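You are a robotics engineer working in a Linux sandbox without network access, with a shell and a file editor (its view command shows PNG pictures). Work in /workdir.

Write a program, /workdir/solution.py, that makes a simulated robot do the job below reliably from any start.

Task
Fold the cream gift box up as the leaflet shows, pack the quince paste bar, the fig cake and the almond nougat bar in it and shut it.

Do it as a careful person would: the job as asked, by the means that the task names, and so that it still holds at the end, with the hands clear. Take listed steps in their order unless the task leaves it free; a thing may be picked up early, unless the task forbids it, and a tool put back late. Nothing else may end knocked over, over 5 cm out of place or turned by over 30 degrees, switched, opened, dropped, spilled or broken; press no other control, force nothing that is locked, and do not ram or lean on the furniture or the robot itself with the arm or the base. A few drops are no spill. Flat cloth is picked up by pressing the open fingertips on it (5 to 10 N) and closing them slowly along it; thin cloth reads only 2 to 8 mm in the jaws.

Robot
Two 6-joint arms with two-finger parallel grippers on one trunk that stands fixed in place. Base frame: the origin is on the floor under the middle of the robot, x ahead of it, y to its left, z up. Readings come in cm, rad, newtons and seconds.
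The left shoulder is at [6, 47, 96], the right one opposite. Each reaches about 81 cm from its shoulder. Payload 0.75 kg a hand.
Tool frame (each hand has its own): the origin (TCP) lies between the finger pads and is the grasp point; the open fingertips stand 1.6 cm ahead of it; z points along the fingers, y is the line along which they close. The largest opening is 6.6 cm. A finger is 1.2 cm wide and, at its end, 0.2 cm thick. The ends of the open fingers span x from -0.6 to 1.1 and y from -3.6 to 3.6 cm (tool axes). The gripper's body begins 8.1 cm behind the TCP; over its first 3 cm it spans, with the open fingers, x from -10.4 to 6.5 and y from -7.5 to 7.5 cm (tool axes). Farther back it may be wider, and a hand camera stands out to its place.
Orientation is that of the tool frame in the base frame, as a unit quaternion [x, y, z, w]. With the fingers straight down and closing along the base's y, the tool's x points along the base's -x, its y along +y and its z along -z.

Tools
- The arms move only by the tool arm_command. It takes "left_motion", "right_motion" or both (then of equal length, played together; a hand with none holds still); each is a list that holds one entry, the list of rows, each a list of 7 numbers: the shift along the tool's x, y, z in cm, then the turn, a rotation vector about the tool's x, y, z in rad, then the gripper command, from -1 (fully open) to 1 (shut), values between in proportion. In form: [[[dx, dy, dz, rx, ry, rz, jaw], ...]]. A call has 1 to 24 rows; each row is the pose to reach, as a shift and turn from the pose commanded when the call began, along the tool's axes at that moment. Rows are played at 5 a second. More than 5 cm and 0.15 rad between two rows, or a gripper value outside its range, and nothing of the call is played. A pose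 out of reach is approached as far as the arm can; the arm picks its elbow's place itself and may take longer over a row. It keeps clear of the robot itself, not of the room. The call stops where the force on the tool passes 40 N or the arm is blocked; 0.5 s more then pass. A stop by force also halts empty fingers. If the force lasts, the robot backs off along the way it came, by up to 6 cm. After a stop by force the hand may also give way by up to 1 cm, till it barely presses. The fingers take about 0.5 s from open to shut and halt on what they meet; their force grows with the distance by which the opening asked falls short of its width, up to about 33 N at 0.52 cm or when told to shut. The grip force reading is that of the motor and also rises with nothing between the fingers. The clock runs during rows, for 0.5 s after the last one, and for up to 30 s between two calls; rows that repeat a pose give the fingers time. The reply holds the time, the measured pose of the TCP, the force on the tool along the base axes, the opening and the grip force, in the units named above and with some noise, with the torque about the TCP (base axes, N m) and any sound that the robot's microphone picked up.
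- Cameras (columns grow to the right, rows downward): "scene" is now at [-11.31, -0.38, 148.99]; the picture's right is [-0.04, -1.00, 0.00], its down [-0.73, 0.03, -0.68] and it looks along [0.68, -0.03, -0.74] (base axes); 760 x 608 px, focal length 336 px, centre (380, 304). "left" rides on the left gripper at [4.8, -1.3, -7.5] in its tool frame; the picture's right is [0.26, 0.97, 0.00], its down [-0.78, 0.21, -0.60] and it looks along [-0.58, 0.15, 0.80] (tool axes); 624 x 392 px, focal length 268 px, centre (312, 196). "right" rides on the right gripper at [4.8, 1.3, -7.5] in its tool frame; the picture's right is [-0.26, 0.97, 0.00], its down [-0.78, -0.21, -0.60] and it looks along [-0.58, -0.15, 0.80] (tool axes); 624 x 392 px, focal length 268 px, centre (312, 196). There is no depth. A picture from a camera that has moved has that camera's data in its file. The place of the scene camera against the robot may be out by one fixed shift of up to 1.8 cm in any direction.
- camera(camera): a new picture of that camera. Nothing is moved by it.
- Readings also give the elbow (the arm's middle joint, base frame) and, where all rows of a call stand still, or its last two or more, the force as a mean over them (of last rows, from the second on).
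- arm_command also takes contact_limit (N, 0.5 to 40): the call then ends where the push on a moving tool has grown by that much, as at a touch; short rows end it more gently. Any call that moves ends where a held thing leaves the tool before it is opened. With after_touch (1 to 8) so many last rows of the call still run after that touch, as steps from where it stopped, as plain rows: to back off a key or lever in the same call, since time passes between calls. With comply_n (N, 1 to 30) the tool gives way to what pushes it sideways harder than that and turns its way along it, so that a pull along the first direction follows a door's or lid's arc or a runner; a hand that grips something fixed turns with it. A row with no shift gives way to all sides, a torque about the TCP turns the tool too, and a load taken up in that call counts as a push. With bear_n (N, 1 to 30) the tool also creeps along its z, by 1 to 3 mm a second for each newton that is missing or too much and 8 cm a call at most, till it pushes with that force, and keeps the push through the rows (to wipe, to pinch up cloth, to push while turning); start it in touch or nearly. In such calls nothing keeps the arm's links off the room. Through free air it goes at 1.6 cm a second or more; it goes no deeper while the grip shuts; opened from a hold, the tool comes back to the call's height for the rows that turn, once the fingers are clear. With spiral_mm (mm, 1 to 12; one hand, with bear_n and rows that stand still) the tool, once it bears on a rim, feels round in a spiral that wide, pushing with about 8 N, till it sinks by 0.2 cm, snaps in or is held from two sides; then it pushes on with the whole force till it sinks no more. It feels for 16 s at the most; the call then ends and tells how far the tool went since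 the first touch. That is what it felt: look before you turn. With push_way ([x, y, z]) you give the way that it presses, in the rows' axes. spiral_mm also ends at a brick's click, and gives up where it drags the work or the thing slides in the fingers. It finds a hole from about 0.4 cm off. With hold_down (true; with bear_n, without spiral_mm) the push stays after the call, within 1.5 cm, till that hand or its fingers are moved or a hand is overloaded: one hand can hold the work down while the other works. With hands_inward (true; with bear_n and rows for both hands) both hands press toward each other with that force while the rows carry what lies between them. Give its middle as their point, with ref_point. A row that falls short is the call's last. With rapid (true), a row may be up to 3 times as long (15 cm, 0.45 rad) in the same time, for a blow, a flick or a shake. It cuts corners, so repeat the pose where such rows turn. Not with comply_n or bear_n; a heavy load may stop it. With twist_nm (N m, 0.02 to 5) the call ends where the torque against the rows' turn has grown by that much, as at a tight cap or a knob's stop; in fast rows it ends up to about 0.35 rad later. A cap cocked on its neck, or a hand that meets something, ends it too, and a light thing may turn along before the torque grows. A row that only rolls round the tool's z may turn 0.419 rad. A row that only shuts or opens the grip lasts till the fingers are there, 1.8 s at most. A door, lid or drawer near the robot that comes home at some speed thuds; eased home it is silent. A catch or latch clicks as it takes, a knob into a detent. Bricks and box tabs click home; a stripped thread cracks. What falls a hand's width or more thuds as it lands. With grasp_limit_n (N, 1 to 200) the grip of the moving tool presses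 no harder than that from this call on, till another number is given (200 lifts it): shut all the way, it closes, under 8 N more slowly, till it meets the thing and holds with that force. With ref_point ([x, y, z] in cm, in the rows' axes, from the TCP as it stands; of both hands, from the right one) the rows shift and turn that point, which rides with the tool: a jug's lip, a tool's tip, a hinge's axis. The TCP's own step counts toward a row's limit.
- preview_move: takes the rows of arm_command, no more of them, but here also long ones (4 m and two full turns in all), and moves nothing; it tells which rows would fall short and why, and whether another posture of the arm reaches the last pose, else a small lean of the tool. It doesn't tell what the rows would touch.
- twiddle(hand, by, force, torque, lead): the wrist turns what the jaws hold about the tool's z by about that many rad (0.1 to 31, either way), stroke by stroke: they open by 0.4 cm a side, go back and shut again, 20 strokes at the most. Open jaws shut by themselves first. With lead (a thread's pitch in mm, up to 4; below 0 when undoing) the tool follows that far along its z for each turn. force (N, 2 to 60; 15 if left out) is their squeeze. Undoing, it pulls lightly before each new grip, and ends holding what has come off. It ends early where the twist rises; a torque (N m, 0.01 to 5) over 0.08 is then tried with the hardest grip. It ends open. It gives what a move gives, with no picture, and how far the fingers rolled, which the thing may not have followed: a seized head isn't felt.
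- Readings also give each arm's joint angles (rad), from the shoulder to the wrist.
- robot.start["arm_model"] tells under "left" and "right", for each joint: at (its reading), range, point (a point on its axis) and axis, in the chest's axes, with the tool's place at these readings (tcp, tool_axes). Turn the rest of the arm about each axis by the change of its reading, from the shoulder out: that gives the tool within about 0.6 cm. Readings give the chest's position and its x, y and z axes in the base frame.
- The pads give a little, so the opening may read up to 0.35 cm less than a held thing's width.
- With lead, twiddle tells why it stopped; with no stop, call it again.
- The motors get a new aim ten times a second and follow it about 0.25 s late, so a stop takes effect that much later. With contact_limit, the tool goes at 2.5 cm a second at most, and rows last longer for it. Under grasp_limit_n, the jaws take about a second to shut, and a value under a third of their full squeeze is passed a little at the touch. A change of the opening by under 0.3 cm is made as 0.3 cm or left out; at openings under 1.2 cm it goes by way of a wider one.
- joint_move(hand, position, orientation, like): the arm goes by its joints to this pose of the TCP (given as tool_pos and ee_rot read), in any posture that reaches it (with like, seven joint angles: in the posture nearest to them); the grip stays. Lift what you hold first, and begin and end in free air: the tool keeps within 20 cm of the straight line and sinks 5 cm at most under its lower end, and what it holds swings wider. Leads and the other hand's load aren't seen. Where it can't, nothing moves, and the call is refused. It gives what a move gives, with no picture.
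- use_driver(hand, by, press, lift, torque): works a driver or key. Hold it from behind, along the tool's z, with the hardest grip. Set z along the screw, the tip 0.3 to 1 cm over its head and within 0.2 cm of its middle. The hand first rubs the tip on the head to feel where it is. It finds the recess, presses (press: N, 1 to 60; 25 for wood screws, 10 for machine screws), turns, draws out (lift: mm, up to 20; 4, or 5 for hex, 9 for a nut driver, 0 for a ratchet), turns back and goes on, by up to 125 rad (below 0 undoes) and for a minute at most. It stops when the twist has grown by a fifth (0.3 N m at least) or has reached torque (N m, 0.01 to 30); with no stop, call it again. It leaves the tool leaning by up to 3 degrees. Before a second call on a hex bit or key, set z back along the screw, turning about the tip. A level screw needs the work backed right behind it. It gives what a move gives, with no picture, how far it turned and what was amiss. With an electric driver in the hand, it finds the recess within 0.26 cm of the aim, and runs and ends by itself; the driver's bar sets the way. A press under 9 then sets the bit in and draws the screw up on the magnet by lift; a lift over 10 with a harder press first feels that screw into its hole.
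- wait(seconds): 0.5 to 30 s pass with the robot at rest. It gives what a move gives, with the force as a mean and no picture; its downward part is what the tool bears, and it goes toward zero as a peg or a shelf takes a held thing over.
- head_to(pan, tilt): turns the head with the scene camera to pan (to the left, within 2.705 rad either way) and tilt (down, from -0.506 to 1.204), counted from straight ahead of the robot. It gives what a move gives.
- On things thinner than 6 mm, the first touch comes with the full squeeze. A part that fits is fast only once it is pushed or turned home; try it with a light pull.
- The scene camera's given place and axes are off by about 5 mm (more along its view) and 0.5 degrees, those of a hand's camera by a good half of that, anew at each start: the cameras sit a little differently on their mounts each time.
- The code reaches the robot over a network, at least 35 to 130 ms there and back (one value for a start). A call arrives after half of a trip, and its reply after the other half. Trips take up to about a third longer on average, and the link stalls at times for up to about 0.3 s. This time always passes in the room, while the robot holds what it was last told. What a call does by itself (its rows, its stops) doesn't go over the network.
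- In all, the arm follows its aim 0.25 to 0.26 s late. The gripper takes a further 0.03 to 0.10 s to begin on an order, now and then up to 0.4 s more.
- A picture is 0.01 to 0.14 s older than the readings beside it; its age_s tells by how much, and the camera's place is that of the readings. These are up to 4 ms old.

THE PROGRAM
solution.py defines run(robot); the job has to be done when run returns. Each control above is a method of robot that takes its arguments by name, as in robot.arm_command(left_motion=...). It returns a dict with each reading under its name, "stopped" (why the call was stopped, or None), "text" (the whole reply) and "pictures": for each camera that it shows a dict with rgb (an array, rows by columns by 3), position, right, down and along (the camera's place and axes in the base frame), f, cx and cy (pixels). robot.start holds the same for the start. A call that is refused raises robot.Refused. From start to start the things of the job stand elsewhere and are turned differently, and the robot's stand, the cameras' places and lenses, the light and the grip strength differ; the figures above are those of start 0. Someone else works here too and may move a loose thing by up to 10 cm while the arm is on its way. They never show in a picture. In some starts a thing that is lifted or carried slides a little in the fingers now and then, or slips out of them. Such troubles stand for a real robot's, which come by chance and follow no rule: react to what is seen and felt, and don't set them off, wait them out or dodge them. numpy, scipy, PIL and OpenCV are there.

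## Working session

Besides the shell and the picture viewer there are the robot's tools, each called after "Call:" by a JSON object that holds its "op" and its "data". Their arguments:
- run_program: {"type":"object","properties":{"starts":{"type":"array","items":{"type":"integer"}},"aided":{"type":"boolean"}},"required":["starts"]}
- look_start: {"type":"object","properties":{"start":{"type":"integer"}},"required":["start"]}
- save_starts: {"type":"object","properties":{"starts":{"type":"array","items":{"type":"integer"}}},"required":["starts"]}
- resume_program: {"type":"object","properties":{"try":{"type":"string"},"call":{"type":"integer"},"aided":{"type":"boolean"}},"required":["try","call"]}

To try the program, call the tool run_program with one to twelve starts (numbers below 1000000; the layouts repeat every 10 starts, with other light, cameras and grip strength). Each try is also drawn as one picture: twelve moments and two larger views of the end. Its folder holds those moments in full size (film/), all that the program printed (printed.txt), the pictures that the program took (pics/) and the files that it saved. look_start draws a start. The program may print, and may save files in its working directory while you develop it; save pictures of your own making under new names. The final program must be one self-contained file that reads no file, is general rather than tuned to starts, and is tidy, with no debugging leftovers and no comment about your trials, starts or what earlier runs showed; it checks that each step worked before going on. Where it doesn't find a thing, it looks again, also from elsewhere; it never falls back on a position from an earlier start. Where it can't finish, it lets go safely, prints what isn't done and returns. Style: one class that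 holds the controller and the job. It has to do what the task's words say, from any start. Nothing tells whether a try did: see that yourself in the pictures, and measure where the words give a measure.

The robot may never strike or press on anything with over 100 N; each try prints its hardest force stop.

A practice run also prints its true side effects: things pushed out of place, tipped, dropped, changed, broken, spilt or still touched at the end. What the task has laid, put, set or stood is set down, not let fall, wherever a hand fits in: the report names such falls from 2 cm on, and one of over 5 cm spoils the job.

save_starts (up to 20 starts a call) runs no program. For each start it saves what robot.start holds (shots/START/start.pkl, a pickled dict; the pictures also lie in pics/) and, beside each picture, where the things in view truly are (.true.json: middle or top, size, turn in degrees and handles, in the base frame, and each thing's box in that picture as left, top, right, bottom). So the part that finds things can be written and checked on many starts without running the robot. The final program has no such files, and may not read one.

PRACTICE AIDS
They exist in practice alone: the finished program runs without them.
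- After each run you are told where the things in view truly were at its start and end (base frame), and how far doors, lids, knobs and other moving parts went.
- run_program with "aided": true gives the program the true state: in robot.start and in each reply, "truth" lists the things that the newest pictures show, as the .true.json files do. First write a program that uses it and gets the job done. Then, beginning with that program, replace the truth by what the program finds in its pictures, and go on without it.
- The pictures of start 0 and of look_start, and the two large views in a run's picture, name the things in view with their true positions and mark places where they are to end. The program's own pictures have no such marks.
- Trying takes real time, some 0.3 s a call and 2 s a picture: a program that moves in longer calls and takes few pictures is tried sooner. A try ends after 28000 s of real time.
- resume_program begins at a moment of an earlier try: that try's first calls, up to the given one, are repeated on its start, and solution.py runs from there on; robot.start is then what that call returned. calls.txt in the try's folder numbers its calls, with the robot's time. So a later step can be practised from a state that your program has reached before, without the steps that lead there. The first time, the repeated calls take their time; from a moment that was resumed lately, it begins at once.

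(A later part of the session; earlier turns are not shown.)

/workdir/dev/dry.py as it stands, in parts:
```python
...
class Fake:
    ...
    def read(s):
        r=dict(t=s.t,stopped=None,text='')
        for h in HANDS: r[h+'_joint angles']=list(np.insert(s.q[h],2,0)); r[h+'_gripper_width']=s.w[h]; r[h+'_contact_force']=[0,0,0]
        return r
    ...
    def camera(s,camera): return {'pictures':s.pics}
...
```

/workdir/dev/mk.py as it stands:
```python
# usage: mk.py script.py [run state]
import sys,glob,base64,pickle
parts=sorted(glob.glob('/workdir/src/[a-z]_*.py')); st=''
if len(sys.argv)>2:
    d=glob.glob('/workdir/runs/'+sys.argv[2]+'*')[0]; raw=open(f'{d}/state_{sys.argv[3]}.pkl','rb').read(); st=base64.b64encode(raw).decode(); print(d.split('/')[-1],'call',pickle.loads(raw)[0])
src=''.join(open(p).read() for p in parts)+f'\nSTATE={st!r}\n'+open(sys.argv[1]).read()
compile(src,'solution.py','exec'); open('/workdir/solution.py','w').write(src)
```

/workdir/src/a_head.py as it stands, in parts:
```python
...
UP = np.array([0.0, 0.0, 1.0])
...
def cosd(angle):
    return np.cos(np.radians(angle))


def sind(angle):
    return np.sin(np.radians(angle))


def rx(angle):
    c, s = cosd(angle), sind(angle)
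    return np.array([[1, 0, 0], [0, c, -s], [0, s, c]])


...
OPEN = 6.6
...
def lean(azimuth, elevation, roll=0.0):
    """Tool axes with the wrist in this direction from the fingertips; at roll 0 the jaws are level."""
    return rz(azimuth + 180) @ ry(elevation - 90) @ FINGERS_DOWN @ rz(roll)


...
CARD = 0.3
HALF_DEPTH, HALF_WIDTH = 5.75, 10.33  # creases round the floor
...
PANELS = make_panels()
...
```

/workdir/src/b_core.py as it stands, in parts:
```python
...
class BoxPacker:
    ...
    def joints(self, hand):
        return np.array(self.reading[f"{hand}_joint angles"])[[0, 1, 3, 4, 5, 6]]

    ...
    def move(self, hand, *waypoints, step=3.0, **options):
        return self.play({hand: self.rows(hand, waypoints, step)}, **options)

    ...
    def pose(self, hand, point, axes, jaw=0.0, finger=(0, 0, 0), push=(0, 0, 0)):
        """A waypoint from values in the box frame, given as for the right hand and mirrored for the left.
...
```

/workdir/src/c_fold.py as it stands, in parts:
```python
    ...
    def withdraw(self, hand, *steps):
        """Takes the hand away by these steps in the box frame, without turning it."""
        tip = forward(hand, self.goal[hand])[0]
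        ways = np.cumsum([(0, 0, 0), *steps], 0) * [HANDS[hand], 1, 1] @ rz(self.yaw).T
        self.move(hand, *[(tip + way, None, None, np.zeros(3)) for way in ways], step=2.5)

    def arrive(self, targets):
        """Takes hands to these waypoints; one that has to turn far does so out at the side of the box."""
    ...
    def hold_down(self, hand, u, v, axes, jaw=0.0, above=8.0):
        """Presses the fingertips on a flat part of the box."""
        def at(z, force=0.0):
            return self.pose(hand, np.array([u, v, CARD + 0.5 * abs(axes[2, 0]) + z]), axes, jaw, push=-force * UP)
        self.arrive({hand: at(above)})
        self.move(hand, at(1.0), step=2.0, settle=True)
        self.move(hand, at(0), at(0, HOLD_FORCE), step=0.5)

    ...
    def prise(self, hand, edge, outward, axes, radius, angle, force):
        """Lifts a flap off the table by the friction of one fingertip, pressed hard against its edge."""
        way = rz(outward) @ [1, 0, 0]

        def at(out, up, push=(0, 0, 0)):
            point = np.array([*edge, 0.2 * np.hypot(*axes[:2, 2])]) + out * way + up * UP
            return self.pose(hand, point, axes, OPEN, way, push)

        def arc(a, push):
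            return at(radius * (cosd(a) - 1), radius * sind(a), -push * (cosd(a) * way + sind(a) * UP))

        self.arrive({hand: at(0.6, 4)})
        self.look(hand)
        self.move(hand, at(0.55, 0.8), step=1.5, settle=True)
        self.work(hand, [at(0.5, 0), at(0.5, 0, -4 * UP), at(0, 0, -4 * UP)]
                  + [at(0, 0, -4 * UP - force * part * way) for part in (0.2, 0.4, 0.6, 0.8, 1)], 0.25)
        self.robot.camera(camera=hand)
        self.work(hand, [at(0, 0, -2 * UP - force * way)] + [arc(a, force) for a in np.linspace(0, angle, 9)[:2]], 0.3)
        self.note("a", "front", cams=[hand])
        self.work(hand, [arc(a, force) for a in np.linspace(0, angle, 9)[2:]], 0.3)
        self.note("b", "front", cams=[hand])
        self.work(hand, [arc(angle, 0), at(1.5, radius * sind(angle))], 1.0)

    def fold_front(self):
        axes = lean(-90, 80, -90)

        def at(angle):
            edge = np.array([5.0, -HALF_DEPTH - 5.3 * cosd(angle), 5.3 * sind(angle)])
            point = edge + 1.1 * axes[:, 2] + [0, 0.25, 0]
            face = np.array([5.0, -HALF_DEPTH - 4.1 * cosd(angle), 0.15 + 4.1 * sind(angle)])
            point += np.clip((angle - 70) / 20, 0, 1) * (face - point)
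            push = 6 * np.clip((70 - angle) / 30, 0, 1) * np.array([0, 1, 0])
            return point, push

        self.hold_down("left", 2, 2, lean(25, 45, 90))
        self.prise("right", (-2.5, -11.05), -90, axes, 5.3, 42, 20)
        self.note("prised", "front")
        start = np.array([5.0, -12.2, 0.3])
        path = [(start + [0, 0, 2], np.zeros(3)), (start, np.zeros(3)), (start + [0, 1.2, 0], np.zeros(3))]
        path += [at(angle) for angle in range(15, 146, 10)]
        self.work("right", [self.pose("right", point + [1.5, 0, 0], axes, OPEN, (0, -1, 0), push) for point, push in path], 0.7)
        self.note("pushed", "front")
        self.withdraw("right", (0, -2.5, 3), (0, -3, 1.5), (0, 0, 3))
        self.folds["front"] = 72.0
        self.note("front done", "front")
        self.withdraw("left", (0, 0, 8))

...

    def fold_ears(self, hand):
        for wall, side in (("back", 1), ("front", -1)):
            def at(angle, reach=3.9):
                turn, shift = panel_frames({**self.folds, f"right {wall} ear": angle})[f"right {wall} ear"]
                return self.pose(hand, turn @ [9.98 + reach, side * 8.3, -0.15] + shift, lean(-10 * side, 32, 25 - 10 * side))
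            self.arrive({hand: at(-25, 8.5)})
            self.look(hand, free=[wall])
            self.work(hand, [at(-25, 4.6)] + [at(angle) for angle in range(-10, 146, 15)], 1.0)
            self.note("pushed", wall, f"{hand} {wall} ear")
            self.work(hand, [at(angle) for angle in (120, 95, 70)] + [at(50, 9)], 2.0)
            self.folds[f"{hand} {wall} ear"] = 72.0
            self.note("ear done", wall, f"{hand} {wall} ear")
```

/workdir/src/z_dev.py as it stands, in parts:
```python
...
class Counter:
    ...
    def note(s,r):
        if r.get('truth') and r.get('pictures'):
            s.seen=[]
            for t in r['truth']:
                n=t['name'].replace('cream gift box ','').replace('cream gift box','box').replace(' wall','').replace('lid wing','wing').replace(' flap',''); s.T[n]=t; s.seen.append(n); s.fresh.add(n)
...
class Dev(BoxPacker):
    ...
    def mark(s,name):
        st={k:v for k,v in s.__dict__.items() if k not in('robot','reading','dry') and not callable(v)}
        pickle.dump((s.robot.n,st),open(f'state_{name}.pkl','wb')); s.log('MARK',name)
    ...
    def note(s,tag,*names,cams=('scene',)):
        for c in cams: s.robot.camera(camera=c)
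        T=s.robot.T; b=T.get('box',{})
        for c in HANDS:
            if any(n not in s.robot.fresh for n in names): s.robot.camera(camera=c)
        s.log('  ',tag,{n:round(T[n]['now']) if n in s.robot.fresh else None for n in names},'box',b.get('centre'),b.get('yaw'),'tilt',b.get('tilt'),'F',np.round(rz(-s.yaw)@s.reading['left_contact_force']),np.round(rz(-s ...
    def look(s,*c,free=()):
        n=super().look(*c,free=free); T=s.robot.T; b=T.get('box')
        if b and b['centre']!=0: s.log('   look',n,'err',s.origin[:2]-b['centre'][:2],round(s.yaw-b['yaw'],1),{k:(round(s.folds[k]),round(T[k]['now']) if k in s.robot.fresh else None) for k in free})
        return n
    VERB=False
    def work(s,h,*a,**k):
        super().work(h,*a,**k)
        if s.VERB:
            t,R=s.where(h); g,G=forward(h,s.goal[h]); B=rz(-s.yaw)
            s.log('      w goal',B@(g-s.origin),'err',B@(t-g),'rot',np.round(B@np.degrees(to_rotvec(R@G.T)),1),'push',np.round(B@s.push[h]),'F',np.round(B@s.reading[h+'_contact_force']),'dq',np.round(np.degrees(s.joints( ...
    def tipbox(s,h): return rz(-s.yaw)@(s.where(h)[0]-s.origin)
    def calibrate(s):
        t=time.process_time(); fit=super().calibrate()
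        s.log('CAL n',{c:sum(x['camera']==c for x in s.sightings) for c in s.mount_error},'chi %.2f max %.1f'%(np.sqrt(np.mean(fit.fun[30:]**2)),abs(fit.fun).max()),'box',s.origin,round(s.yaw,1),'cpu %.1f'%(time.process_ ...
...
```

```bash
cd /workdir && python3 - <<'EOF'
s=open('/workdir/src/c_fold.py').read()
a=s.index('        self.robot.camera(camera=hand)\n'); b=s.index('        self.work(hand, [arc(angle, 0)')
s=s[:a]+'        self.work(hand, [at(0, 0, -2 * UP - force * way)] + [arc(a, force) for a in np.linspace(0, angle, 5)], 0.3)\n'+s[b:]
a=s.index('    def fold_front(self):'); b=s.index('    def fold_ears(')
s=s[:a]+'''    def raise_wall(self, wall, angle):
        """Prises up the wall's right ear, slips a finger under it to the wall's end and lifts the wall."""
        side = PANELS[wall][2][1]
        axes = lean(5 * side - 15, 30, 90)

        def at(u, fold, push=0.0):
            gap = 0.55 * sind(min(fold, 115))
            point = np.array([u, side * (HALF_DEPTH + 4.0 * cosd(fold) + gap * sind(fold)), 0.15 + 4.0 * sind(fold) - gap * cosd(fold)])
            return self.pose("right", point, axes, OPEN, -UP, (-push, 0, 0))

        self.hold_down("left", 1, 3.5 * side + 0.5, lean(5, 52))
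        self.prise("right", (15.5, side * 7.9), 0, lean(0, 78, 90), 5.5, 30, 16)
        self.note("prised", f"right {wall} ear", cams=["right"])
        self.withdraw("left", (0, 0, 1.5))
        self.hold_down("left", 1, 0.5 - side, lean(5 - 5 * side, 52), above=1.5)
        self.arrive({"right": self.pose("right", np.array([17.0, side * 9.7, 3]), axes, OPEN, -UP)})
        self.look("right", free=[f"right {wall} ear"])
        self.move("right", at(16.5, 12), settle=True)
        self.work("right", [at(16.2, 0), at(10.5, 0), at(10.3, 0, 5)], 0.5)
        self.note("funnel", wall, f"right {wall} ear", cams=["right"])
        self.work("right", [at(10.2, 8, 5), at(9.2, 12), at(8.2, 20)], 0.3)
        self.note("under", wall, f"right {wall} ear", cams=["right"])
        self.work("right", [at(7.8, fold) for fold in np.arange(angle, 25, -10)[::-1]], 0.8)
        self.note("pushed", wall, f"right {wall} ear", cams=["right"])
        rest = 0.563 * (min(angle + 8, 140) - 12)
        self.work("right", [at(7.8, fold) for fold in np.arange(angle, rest - 25, -15)] + [at(17, rest - 25)], 2.0)
        self.folds[wall] = rest
        self.note("rest", wall, f"right {wall} ear")

    def fold_back(self):
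        hinge = np.array([0, HALF_DEPTH, CARD / 2])
        self.raise_wall("back", 60)
        self.withdraw("left", (0, 0, 8))
        self.hold_down("left", 17.5, 0, lean(0, 45), OPEN)

        def rod(angle, u=10.5):
            return self.pose("right", hinge + rx(angle) @ [u, 12.5, -0.7], lean(-5, 20))
        self.arrive({"right": rod(22, 17)})
        self.work("right", [rod(22)] + [rod(angle) for angle in range(35, 146, 10)], 1.5)
        self.note("pushed", "back", "lid", "right wing")
        self.work("right", [rod(angle) for angle in range(130, 59, -10)] + [rod(60, 17)], 2.5)
        self.folds["back"] = 72.0
        self.note("back done", "back", "lid", "right wing")

'''+s[b:]
open('/workdir/src/c_fold.py','w').write(s)
s=open('/workdir/src/z_dev.py').read()
s=s.replace("    VERB=False\n","""    VERB=False; DATA=[]
    def play(s,paths,**k):
        ok=super().play(paths,**k)
        for h in paths: s.DATA.append((h,s.aim[h].copy(),s.joints(h),s.reading[h+'_contact_force'],s.reading.get(h+'_torque'),s.push[h]))
        pickle.dump(s.DATA,open('data.pkl','wb')); return ok
""")
open('/workdir/src/z_dev.py','w').write(s)
EOF
cat > dev/s7.py <<'EOF'
def script(b):
    b.VERB=True
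    b.raise_wall('front',145); b.mark('front'); b.VERB=False
    b.withdraw('left',(0,0,8)); b.fold_back(); b.mark('back')
    b.fold_ears('right'); b.withdraw('left',(0,0,8)); b.hold_down('right',17.5,0,lean(0,45),OPEN); b.fold_ears('left'); b.mark('ears')
EOF
python3 dev/mk.py dev/s7.py 016_start7 ready && python3 dev/dry.py | cut -c1-200 | head -30
```

```text
016_start7 call 47
#56 raise_wall/prise 3 R.f-|right front ear:0.6@2
#57 raise_wall/prise 12 R.f-|right front ear:-0.1@7
#71 raise_wall 15 R.f-|right front ear:-0.3@5 R.f-|front:-0.0@14
#75 raise_wall 10 R.f-|right front ear:0.1@1 R.f-|front:0.1@1
#94 raise_wall/prise 3 R.f-|right back ear:0.6@2
#95 raise_wall/prise 12 R.f-|right back ear:-0.1@7
#109 fold_back/raise_wall 15 R.f-|right back ear:-0.3@3 R.rail|right inner:0.7@11 R.f-|back:0.1@14
#113 fold_back/raise_wall 10 R.f-|right back ear:0.2@1 R.f-|back:0.2@1 R.f-|lid:0.8@3
#121 fold_back/raise_wall 9 R.f-|back:0.5@3 R.f-|lid:0.8@3 R.f-|right back ear:0.2@7
#130 fold_back/hold_down 6 L.f+|left inner:0.1@1 L.f-|left inner:0.1@1
#135 fold_back 29 R.f+|right wing:-0.7@5 R.f-|right wing:-0.8@5
#145 fold_ears 26 R.f+|right back ear:-0.5@5 R.f-|right back ear:-0.3@7
#155 fold_ears 26 R.f-|right front ear:-0.5@5 R.f+|right front ear:-0.4@7
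#163 withdraw 8 L.f-|left inner:0.1@1 L.f+|left inner:0.1@1
#165 hold_down 4 R.f-|right inner:0.8@3 R.f+|right inner:0.8@3
#166 hold_down 6 R.f+|right inner:-0.0@1 R.f-|right inner:-0.0@1
#169 fold_ears 26 L.f-|left back ear:-0.5@5 L.f+|left back ear:-0.3@7
#179 fold_ears 26 L.f+|left front ear:-0.5@5 L.f-|left front ear:-0.4@7
dry ok, calls 139 time 167
```

```bash
cd /workdir && ls && ls dev src runs | head -120 && cat src/a_head.py
```

```text
dev
pics
runs
shots
solution.py
src
start0
v
dev:
base.py
base2.py
dry.py
e1.py
e2.py
e3.py
e4.py
e4b.py
e5.py
e6.py
e7.py
e8.py
fing.pkl
geo.py
hand.py
last.sh
logs.sh
mk.py
mont.py
s1.py
s2.py
s3.py
s4.py
s5.py
s6.py
s7.py
s8.py
sc.py
t1.py
t10.py
t11.py
t12.py
t13.py
t2.py
t3.py
t4.py
t5.py
t6.py
t7.py
t8.py
t9.py
vis0.py

runs:
002_start0
003_start0
004_start7
005_start7
006_start7
007_start4
007_start7
008_start7
009_start7
010_start7
011_start7
012_start7
013_start7
015_start0
015_start3
015_start7
015_start9
016_start7
017_start7
018_start7
019_start7
020_start7
021_start7
022_start7
023_start7
024_start7

src:
a_head.py
b_core.py
c_fold.py
z_dev.py
"""Folds a roll-end gift box from its flat blank, packs three sweets in it and shuts it.

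Lengths are in cm, angles in degrees (joint angles in rad), forces in N. The box frame has its
origin on the table under the middle of the box's floor, u to the right, v to the lid, z up.
"""
import itertools

import cv2
import numpy as np
from scipy.ndimage import gaussian_filter, map_coordinates
from scipy.optimize import least_squares
from scipy.spatial.transform import Rotation

HANDS = {"left": -1, "right": 1}
OTHER = {"left": "right", "right": "left"}
UP = np.array([0.0, 0.0, 1.0])


class Failure(Exception):
    """A step of the job could not be done."""


class OutOfReach(Failure):
    """An arm cannot take the pose asked of it."""


def unit(v):
    return np.asarray(v, float) / np.linalg.norm(v)


def wrap(angle, period=360.0):
    return (angle + period / 2) % period - period / 2


def cosd(angle):
    return np.cos(np.radians(angle))


def sind(angle):
    return np.sin(np.radians(angle))


def rx(angle):
    c, s = cosd(angle), sind(angle)
    return np.array([[1, 0, 0], [0, c, -s], [0, s, c]])


def ry(angle):
    c, s = cosd(angle), sind(angle)
    return np.array([[c, 0, s], [0, 1, 0], [-s, 0, c]])


def rz(angle):
    c, s = cosd(angle), sind(angle)
    return np.array([[c, -s, 0], [s, c, 0], [0, 0, 1]])


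def from_rotvec(v):
    return cv2.Rodrigues(np.array(v, float))[0]


def to_rotvec(matrix):
    return Rotation.from_matrix(matrix).as_rotvec()


# ---------------------------------------------------------------------------------------- arms

SHOULDER = np.array([6.0, -47.0, 96.0])
MIRROR = np.diag([1.0, -1.0, 1.0])
FINGERS_DOWN = np.diag([-1.0, 1.0, -1.0])
FLANGE = np.array([[0.0, 0, 1], [0, 1, 0], [-1, 0, 0]])
TIP = np.array([0.36, 0.0, 1.6])  # midway between the fingertips, in the tool frame
OPEN = 6.6
JOINT_LAG = np.array([0.002, 0.0135, 0.007, 0.003, 0.003, 0.003])  # friction over stiffness
JOINT_SAG = np.array([0.0, 0.013, -0.006, 0.0, 0.005, 0.0])
JOINT_STIFFNESS = np.array([150.0, 300.0, 300.0, 25.0, 80.0, 15.0])  # N m / rad


def lean(azimuth, elevation, roll=0.0):
    """Tool axes with the wrist in this direction from the fingertips; at roll 0 the jaws are level."""
    return rz(azimuth + 180) @ ry(elevation - 90) @ FINGERS_DOWN @ rz(roll)


def forward(hand, q):
    """Fingertip point and tool axes at these joint angles."""
    a = np.degrees(q)
    upper = rz(a[0]) @ ry(a[1])
    fore = upper @ ry(a[2] - 90)
    axes = fore @ rx(a[3]) @ ry(a[4]) @ rx(a[5]) @ FLANGE
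    tip = SHOULDER + upper @ [6, 0, 30] + fore @ [30, 0, 0] + axes @ (TIP + [0, 0, 20])
    return (MIRROR @ tip, MIRROR @ axes @ MIRROR) if hand == "left" else (tip, axes)


def inverse(hand, tip, axes):
    """Joint angles for this fingertip point and these tool axes."""
    if hand == "left":
        tip, axes = MIRROR @ tip, MIRROR @ axes @ MIRROR
    wrist = tip - axes @ (TIP + [0, 0, 20]) - SHOULDER
    upper, fore, crook = np.hypot(6, 30), 30.0, np.arctan2(6, 30)
    if np.linalg.norm(wrist) > 59.9:
        raise OutOfReach(f"the {hand} arm is too short")
    bend = np.arccos((wrist @ wrist - upper ** 2 - fore ** 2) / (2 * upper * fore))
    waist = np.arctan2(wrist[1], wrist[0])
    shoulder = (np.arctan2(np.hypot(*wrist[:2]), wrist[2]) - crook
                - np.arctan2(fore * np.sin(bend), upper + fore * np.cos(bend)))
    local = (rz(np.degrees(waist)) @ ry(np.degrees(shoulder + bend + crook) - 90)).T @ axes
    pitch = np.arccos(np.clip(local[0, 2], -1, 1))
    twist = np.arctan2(local[1, 2], -local[2, 2])
    jaws = (rx(np.degrees(twist)) @ ry(np.degrees(pitch))).T @ local[:, 1]
    roll = np.arctan2(jaws[2], jaws[1])
    if shoulder > 1.17 or not 0.1 < pitch < 2.12 or max(abs(twist), abs(roll)) > 2.95:
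        raise OutOfReach(f"a joint of the {hand} arm is at its limit: {np.round([shoulder, twist, pitch, roll], 2)}")
    return np.array([waist, shoulder, bend + crook, twist, pitch, roll])


def yielding(hand, q, force):
    """How far the joints' aims must lead for the fingertips to push with this force."""
    if not force.any():
        return np.zeros(6)
    tip = forward(hand, q)[0]
    levers = np.array([forward(hand, q + 1e-5 * e)[0] - tip for e in np.eye(6)]) / 1e-3
    return levers @ force / JOINT_STIFFNESS


# ----------------------------------------------------------------------------------------- box

CARD = 0.3
HALF_DEPTH, HALF_WIDTH = 5.75, 10.33  # creases round the floor


def both_halves(points):
    return points + [(-u, v) for u, v in points[::-1]]


def make_panels():
    """Each panel's parent, a point on its crease, the way outward from it, and its flat outline."""
    panels = {
        "floor": (None, (0, 0), (1, 0), both_halves([(10.33, -5.75), (10.33, 5.75)])),
        "front": ("floor", (0, -5.75), (0, -1), both_halves([(9.98, -11.05), (9.98, -5.75)])),
        "back": ("floor", (0, 5.75), (0, 1), both_halves([(9.98, 5.75), (9.98, 11.03)])),
        "lid": ("back", (0, 11.03), (0, 1), both_halves([(9.2, 11.03), (9.2, 22.2)])),
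        "tuck": ("lid", (0, 22.2), (0, 1), both_halves([(8.85, 22.2), (8.85, 25.2), (8.3, 26.4), (7.0, 26.95)])),
    }
    ear = [(9.98, 5.95), (15.0, 5.95), (15.5, 6.2), (15.5, 9.3), (12.8, 10.7), (9.98, 10.95)]
    for hand, side in HANDS.items():
        for name, parent, outline in (
                ("front ear", "front", [(u, -v) for u, v in ear]),
                ("back ear", "back", ear),
                ("outer", "floor", [(10.33, -5.75), (15.64, -5.75), (15.64, 5.75), (10.33, 5.75)]),
                ("top", f"{hand} outer", [(15.64, -5.6), (16.3, -5.6), (16.3, 5.6), (15.64, 5.6)]),
                ("inner", f"{hand} top", [(16.3, -5.45), (21.6, -5.3), (21.6, 5.3), (16.3, 5.45)]),
                ("wing", "lid", [(9.2, 11.1), (11.2, 12.2), (13.0, 14.6), (13.8, 17.2), (13.8, 20.3), (9.2, 21.6)])):
            panels[f"{hand} {name}"] = (parent, (side * outline[0][0], 0), (side, 0),
                                        [(side * u, v) for u, v in outline])
    return {name: (parent, np.array([*point, CARD / 2]), np.array([*way, 0.0]),
                   np.array([(u, v, CARD / 2) for u, v in outline]))
            for name, (parent, point, way, outline) in panels.items()}


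PANELS = make_panels()


def panel_frames(folds):
    """For each panel, the turn and shift that take its flat points to where these folds put them."""
    frames = {None: (np.eye(3), np.zeros(3))}
    for name, (parent, point, way, _) in PANELS.items():
        turn, shift = frames[parent]
        fold = from_rotvec(np.array([way[1], -way[0], 0]) * np.radians(folds.get(name, 0.0)))
        frames[name] = (turn @ fold, shift + turn @ (point - fold @ point))
    return frames


def rim_samples(outline, spacing=0.4):
    """Points along a convex outline, with the edge's direction and its outward normal at each."""
    rows = []
    for a, b in zip(outline, np.roll(outline, -1, 0)):
        count = int(np.linalg.norm(b - a) / spacing)
        normal = np.cross(unit(b - a), UP)
        normal *= np.sign(normal @ (a - outline.mean(0)))
        rows += [(a + (b - a) * (k + 0.5) / count, unit(b - a), normal) for k in range(count)]
    return np.array(rows)


RIMS = {name: rim_samples(panel[3]) for name, panel in PANELS.items()}
RIM_OWNER = np.concatenate([np.full(len(rim), k) for k, rim in enumerate(RIMS.values())])
RIM = np.concatenate(list(RIMS.values()))


def folded(folds, points, owners):
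    """Flat points of the blank, each on the panel with that number, after folding."""
    frames = panel_frames(folds)
    turns = np.array([frames[name][0] for name in PANELS])
    shifts = np.array([frames[name][1] for name in PANELS])
    return np.einsum("nij,nj->ni", turns[owners], points) + shifts[owners]


# ------------------------------------------------------------------------------------ pictures

# outlines of the two fingertips as the right hand's camera sees them, in the tool frame
FINGER_OUTLINES = np.array([[(0.6, 4.15, 1.62), (0.88, 3.3, 1.62), (-0.16, 3.3, 1.62), (-1.21, 3.68, 1.62)],
                            [(0.6, -4.37, 1.62), (0.88, -3.3, 1.62), (-0.16, -3.3, 1.62), (-1.3, -4.04, 1.62)]])


def project(view, pose, points):
    """Pixels of these points for a camera at this pose (position, axes); nan behind the camera."""
    d = (points - pose[0]) @ pose[1]
    depth = np.where(d[..., 2:] > 1.0, d[..., 2:], np.nan)
    return view["centre"] + view["f"] * d[..., :2] / depth


def sample(image, pixels):
    pixels = np.nan_to_num(pixels, nan=-9.0)
    return map_coordinates(image, [pixels[..., 1], pixels[..., 0]], order=1, cval=0.0)


def silhouette(view, pose, folds):
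    """Mask of the pixels that the card covers."""
    mask = np.zeros(view["blue"].shape, np.uint8)
    frames = panel_frames(folds)
    for name, panel in PANELS.items():
        turn, shift = frames[name]
        corners = np.concatenate([panel[3] + CARD / 2 * UP, panel[3] - CARD / 2 * UP]) @ turn.T + shift
        pixels = project(view, pose, corners)
        if np.isfinite(pixels).all():
            cv2.fillConvexPoly(mask, cv2.convexHull(np.int32(pixels * 16)), 1, shift=4)
    return mask


def match_rim(view, pose, folds, reach):
    """Finds the card's edge against the table within reach pixels of where it is expected.

    Returns the flat points that were found, their panels, their pixels and the edge's normals.
    """
    def seen(points):
        return project(view, pose, folded(folds, points, RIM_OWNER))

    middle = seen(RIM[:, 0])
    normal = (seen(RIM[:, 0] + 0.05 * RIM[:, 1]) - middle)[:, ::-1] * [1, -1]
    normal /= np.linalg.norm(normal, axis=1, keepdims=True) + 1e-9
    normal *= np.sign(((seen(RIM[:, 0] + 0.05 * RIM[:, 2]) - middle) * normal).sum(1))[:, None]
    face = np.sign(((seen(RIM[:, 0] + 0.05 * UP) - middle) * normal).sum(1))
    points = RIM[:, 0] + np.nan_to_num(face)[:, None] * CARD / 2 * UP
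    pixels = seen(points)
    covered = silhouette(view, pose, folds).astype(np.float32)
    keep = np.isfinite(pixels + normal).all(1)
    keep &= (sample(covered, pixels + 2 * normal) < 0.3) & (sample(covered, pixels + 4 * normal) < 0.3)
    points, owners, pixels, normal = points[keep], RIM_OWNER[keep], pixels[keep], normal[keep]

    steps = np.arange(-reach - 3, reach + 3.1, 0.5)
    line = pixels[:, None] + normal[:, None] * steps[:, None]
    blue, card, wood = (sample(view[key], line) for key in ("blue", "card", "wood"))
    drop = (blue[:, 4:-8] - blue[:, 8:-4]) * (card[:, :-12] > 0.5) * (wood[:, 12:] > 0.5)
    best = np.argmax(drop * np.exp(-0.5 * (steps[6:-6] / reach) ** 2), 1).clip(1, drop.shape[1] - 2)
    before, peak, after = (drop[np.arange(len(best)), best + k] for k in (-1, 0, 1))
    offset = steps[6:-6][best] + 0.5 * np.clip(0.5 * (before - after) / np.minimum(before - 2 * peak + after, -1e-3), -1, 1)
    good = peak > 14
    return points[good], owners[good], (pixels + normal * offset[:, None])[good], normal[good]


def align(views, state, spread, reaches):
    """Fits the parameters x so that the card's outline lies on its edges in all the views.

    state(x) gives the cameras' poses in the box frame and the folds; spread is how far each
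    parameter may well be from zero. Returns x, its covariance and the number of edge points that fit.
    """
    x = np.zeros(len(spread))
    prior = np.diag(1 / np.square(spread))
    information, fitting = prior, 0
    for reach in reaches:
        poses, folds = state(x)
        matches = [match_rim(view, pose, folds, reach) for view, pose in zip(views, poses)]

        def errors(y):
            poses, folds = state(y)
            return np.nan_to_num(np.concatenate([
                ((project(view, pose, folded(folds, points, owners)) - pixels) * normal).sum(1)
                for view, pose, (points, owners, pixels, normal) in zip(views, poses, matches)]))

        error = errors(x)
        slopes = np.column_stack([(errors(x + 1e-3 * s * e) - error) / (1e-3 * s)
                                  for s, e in zip(spread, np.eye(len(x)))])
        for _ in range(5):
            weight = 0.2 / ((0.2 * reach) ** 2 + error ** 2)
            information = slopes.T @ (slopes * weight[:, None]) + prior
            step = -np.linalg.solve(information, slopes.T @ (weight * error) + prior @ x)
            x, error = x + step, error + slopes @ step
        fitting = int((abs(error) < 1.0).sum())
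    return x, np.linalg.inv(information), fitting


def find_finger(view, pixels):
    """How far a fingertip's outline lies in the picture from these pixels."""
    points, normals = [], []
    for a, b in zip(pixels, pixels[1:]):
        normal = unit((b - a)[::-1] * [1, -1])
        normals += [normal * np.sign(normal @ (a - pixels.mean(0)))] * 12
        points += list(a + (b - a) * np.linspace(0.1, 0.9, 12)[:, None])
    points, normals = np.array(points), np.array(normals)
    shift = np.zeros(2)
    for span, step in ((24, 1.0), (1.2, 0.15)):
        grid = shift + np.array(list(itertools.product(np.arange(-span, span + 0.01, step), repeat=2)))
        inside, outside = (sample(view["red"], grid[:, None] + points + k * normals) for k in (-1, 1))
        dark = sample(view["red"], grid[:, None] + points - 4 * normals) < 70
        shift = grid[np.argmax((np.sqrt((outside - inside).clip(0)) * dark).sum(1))]
    return shift
```

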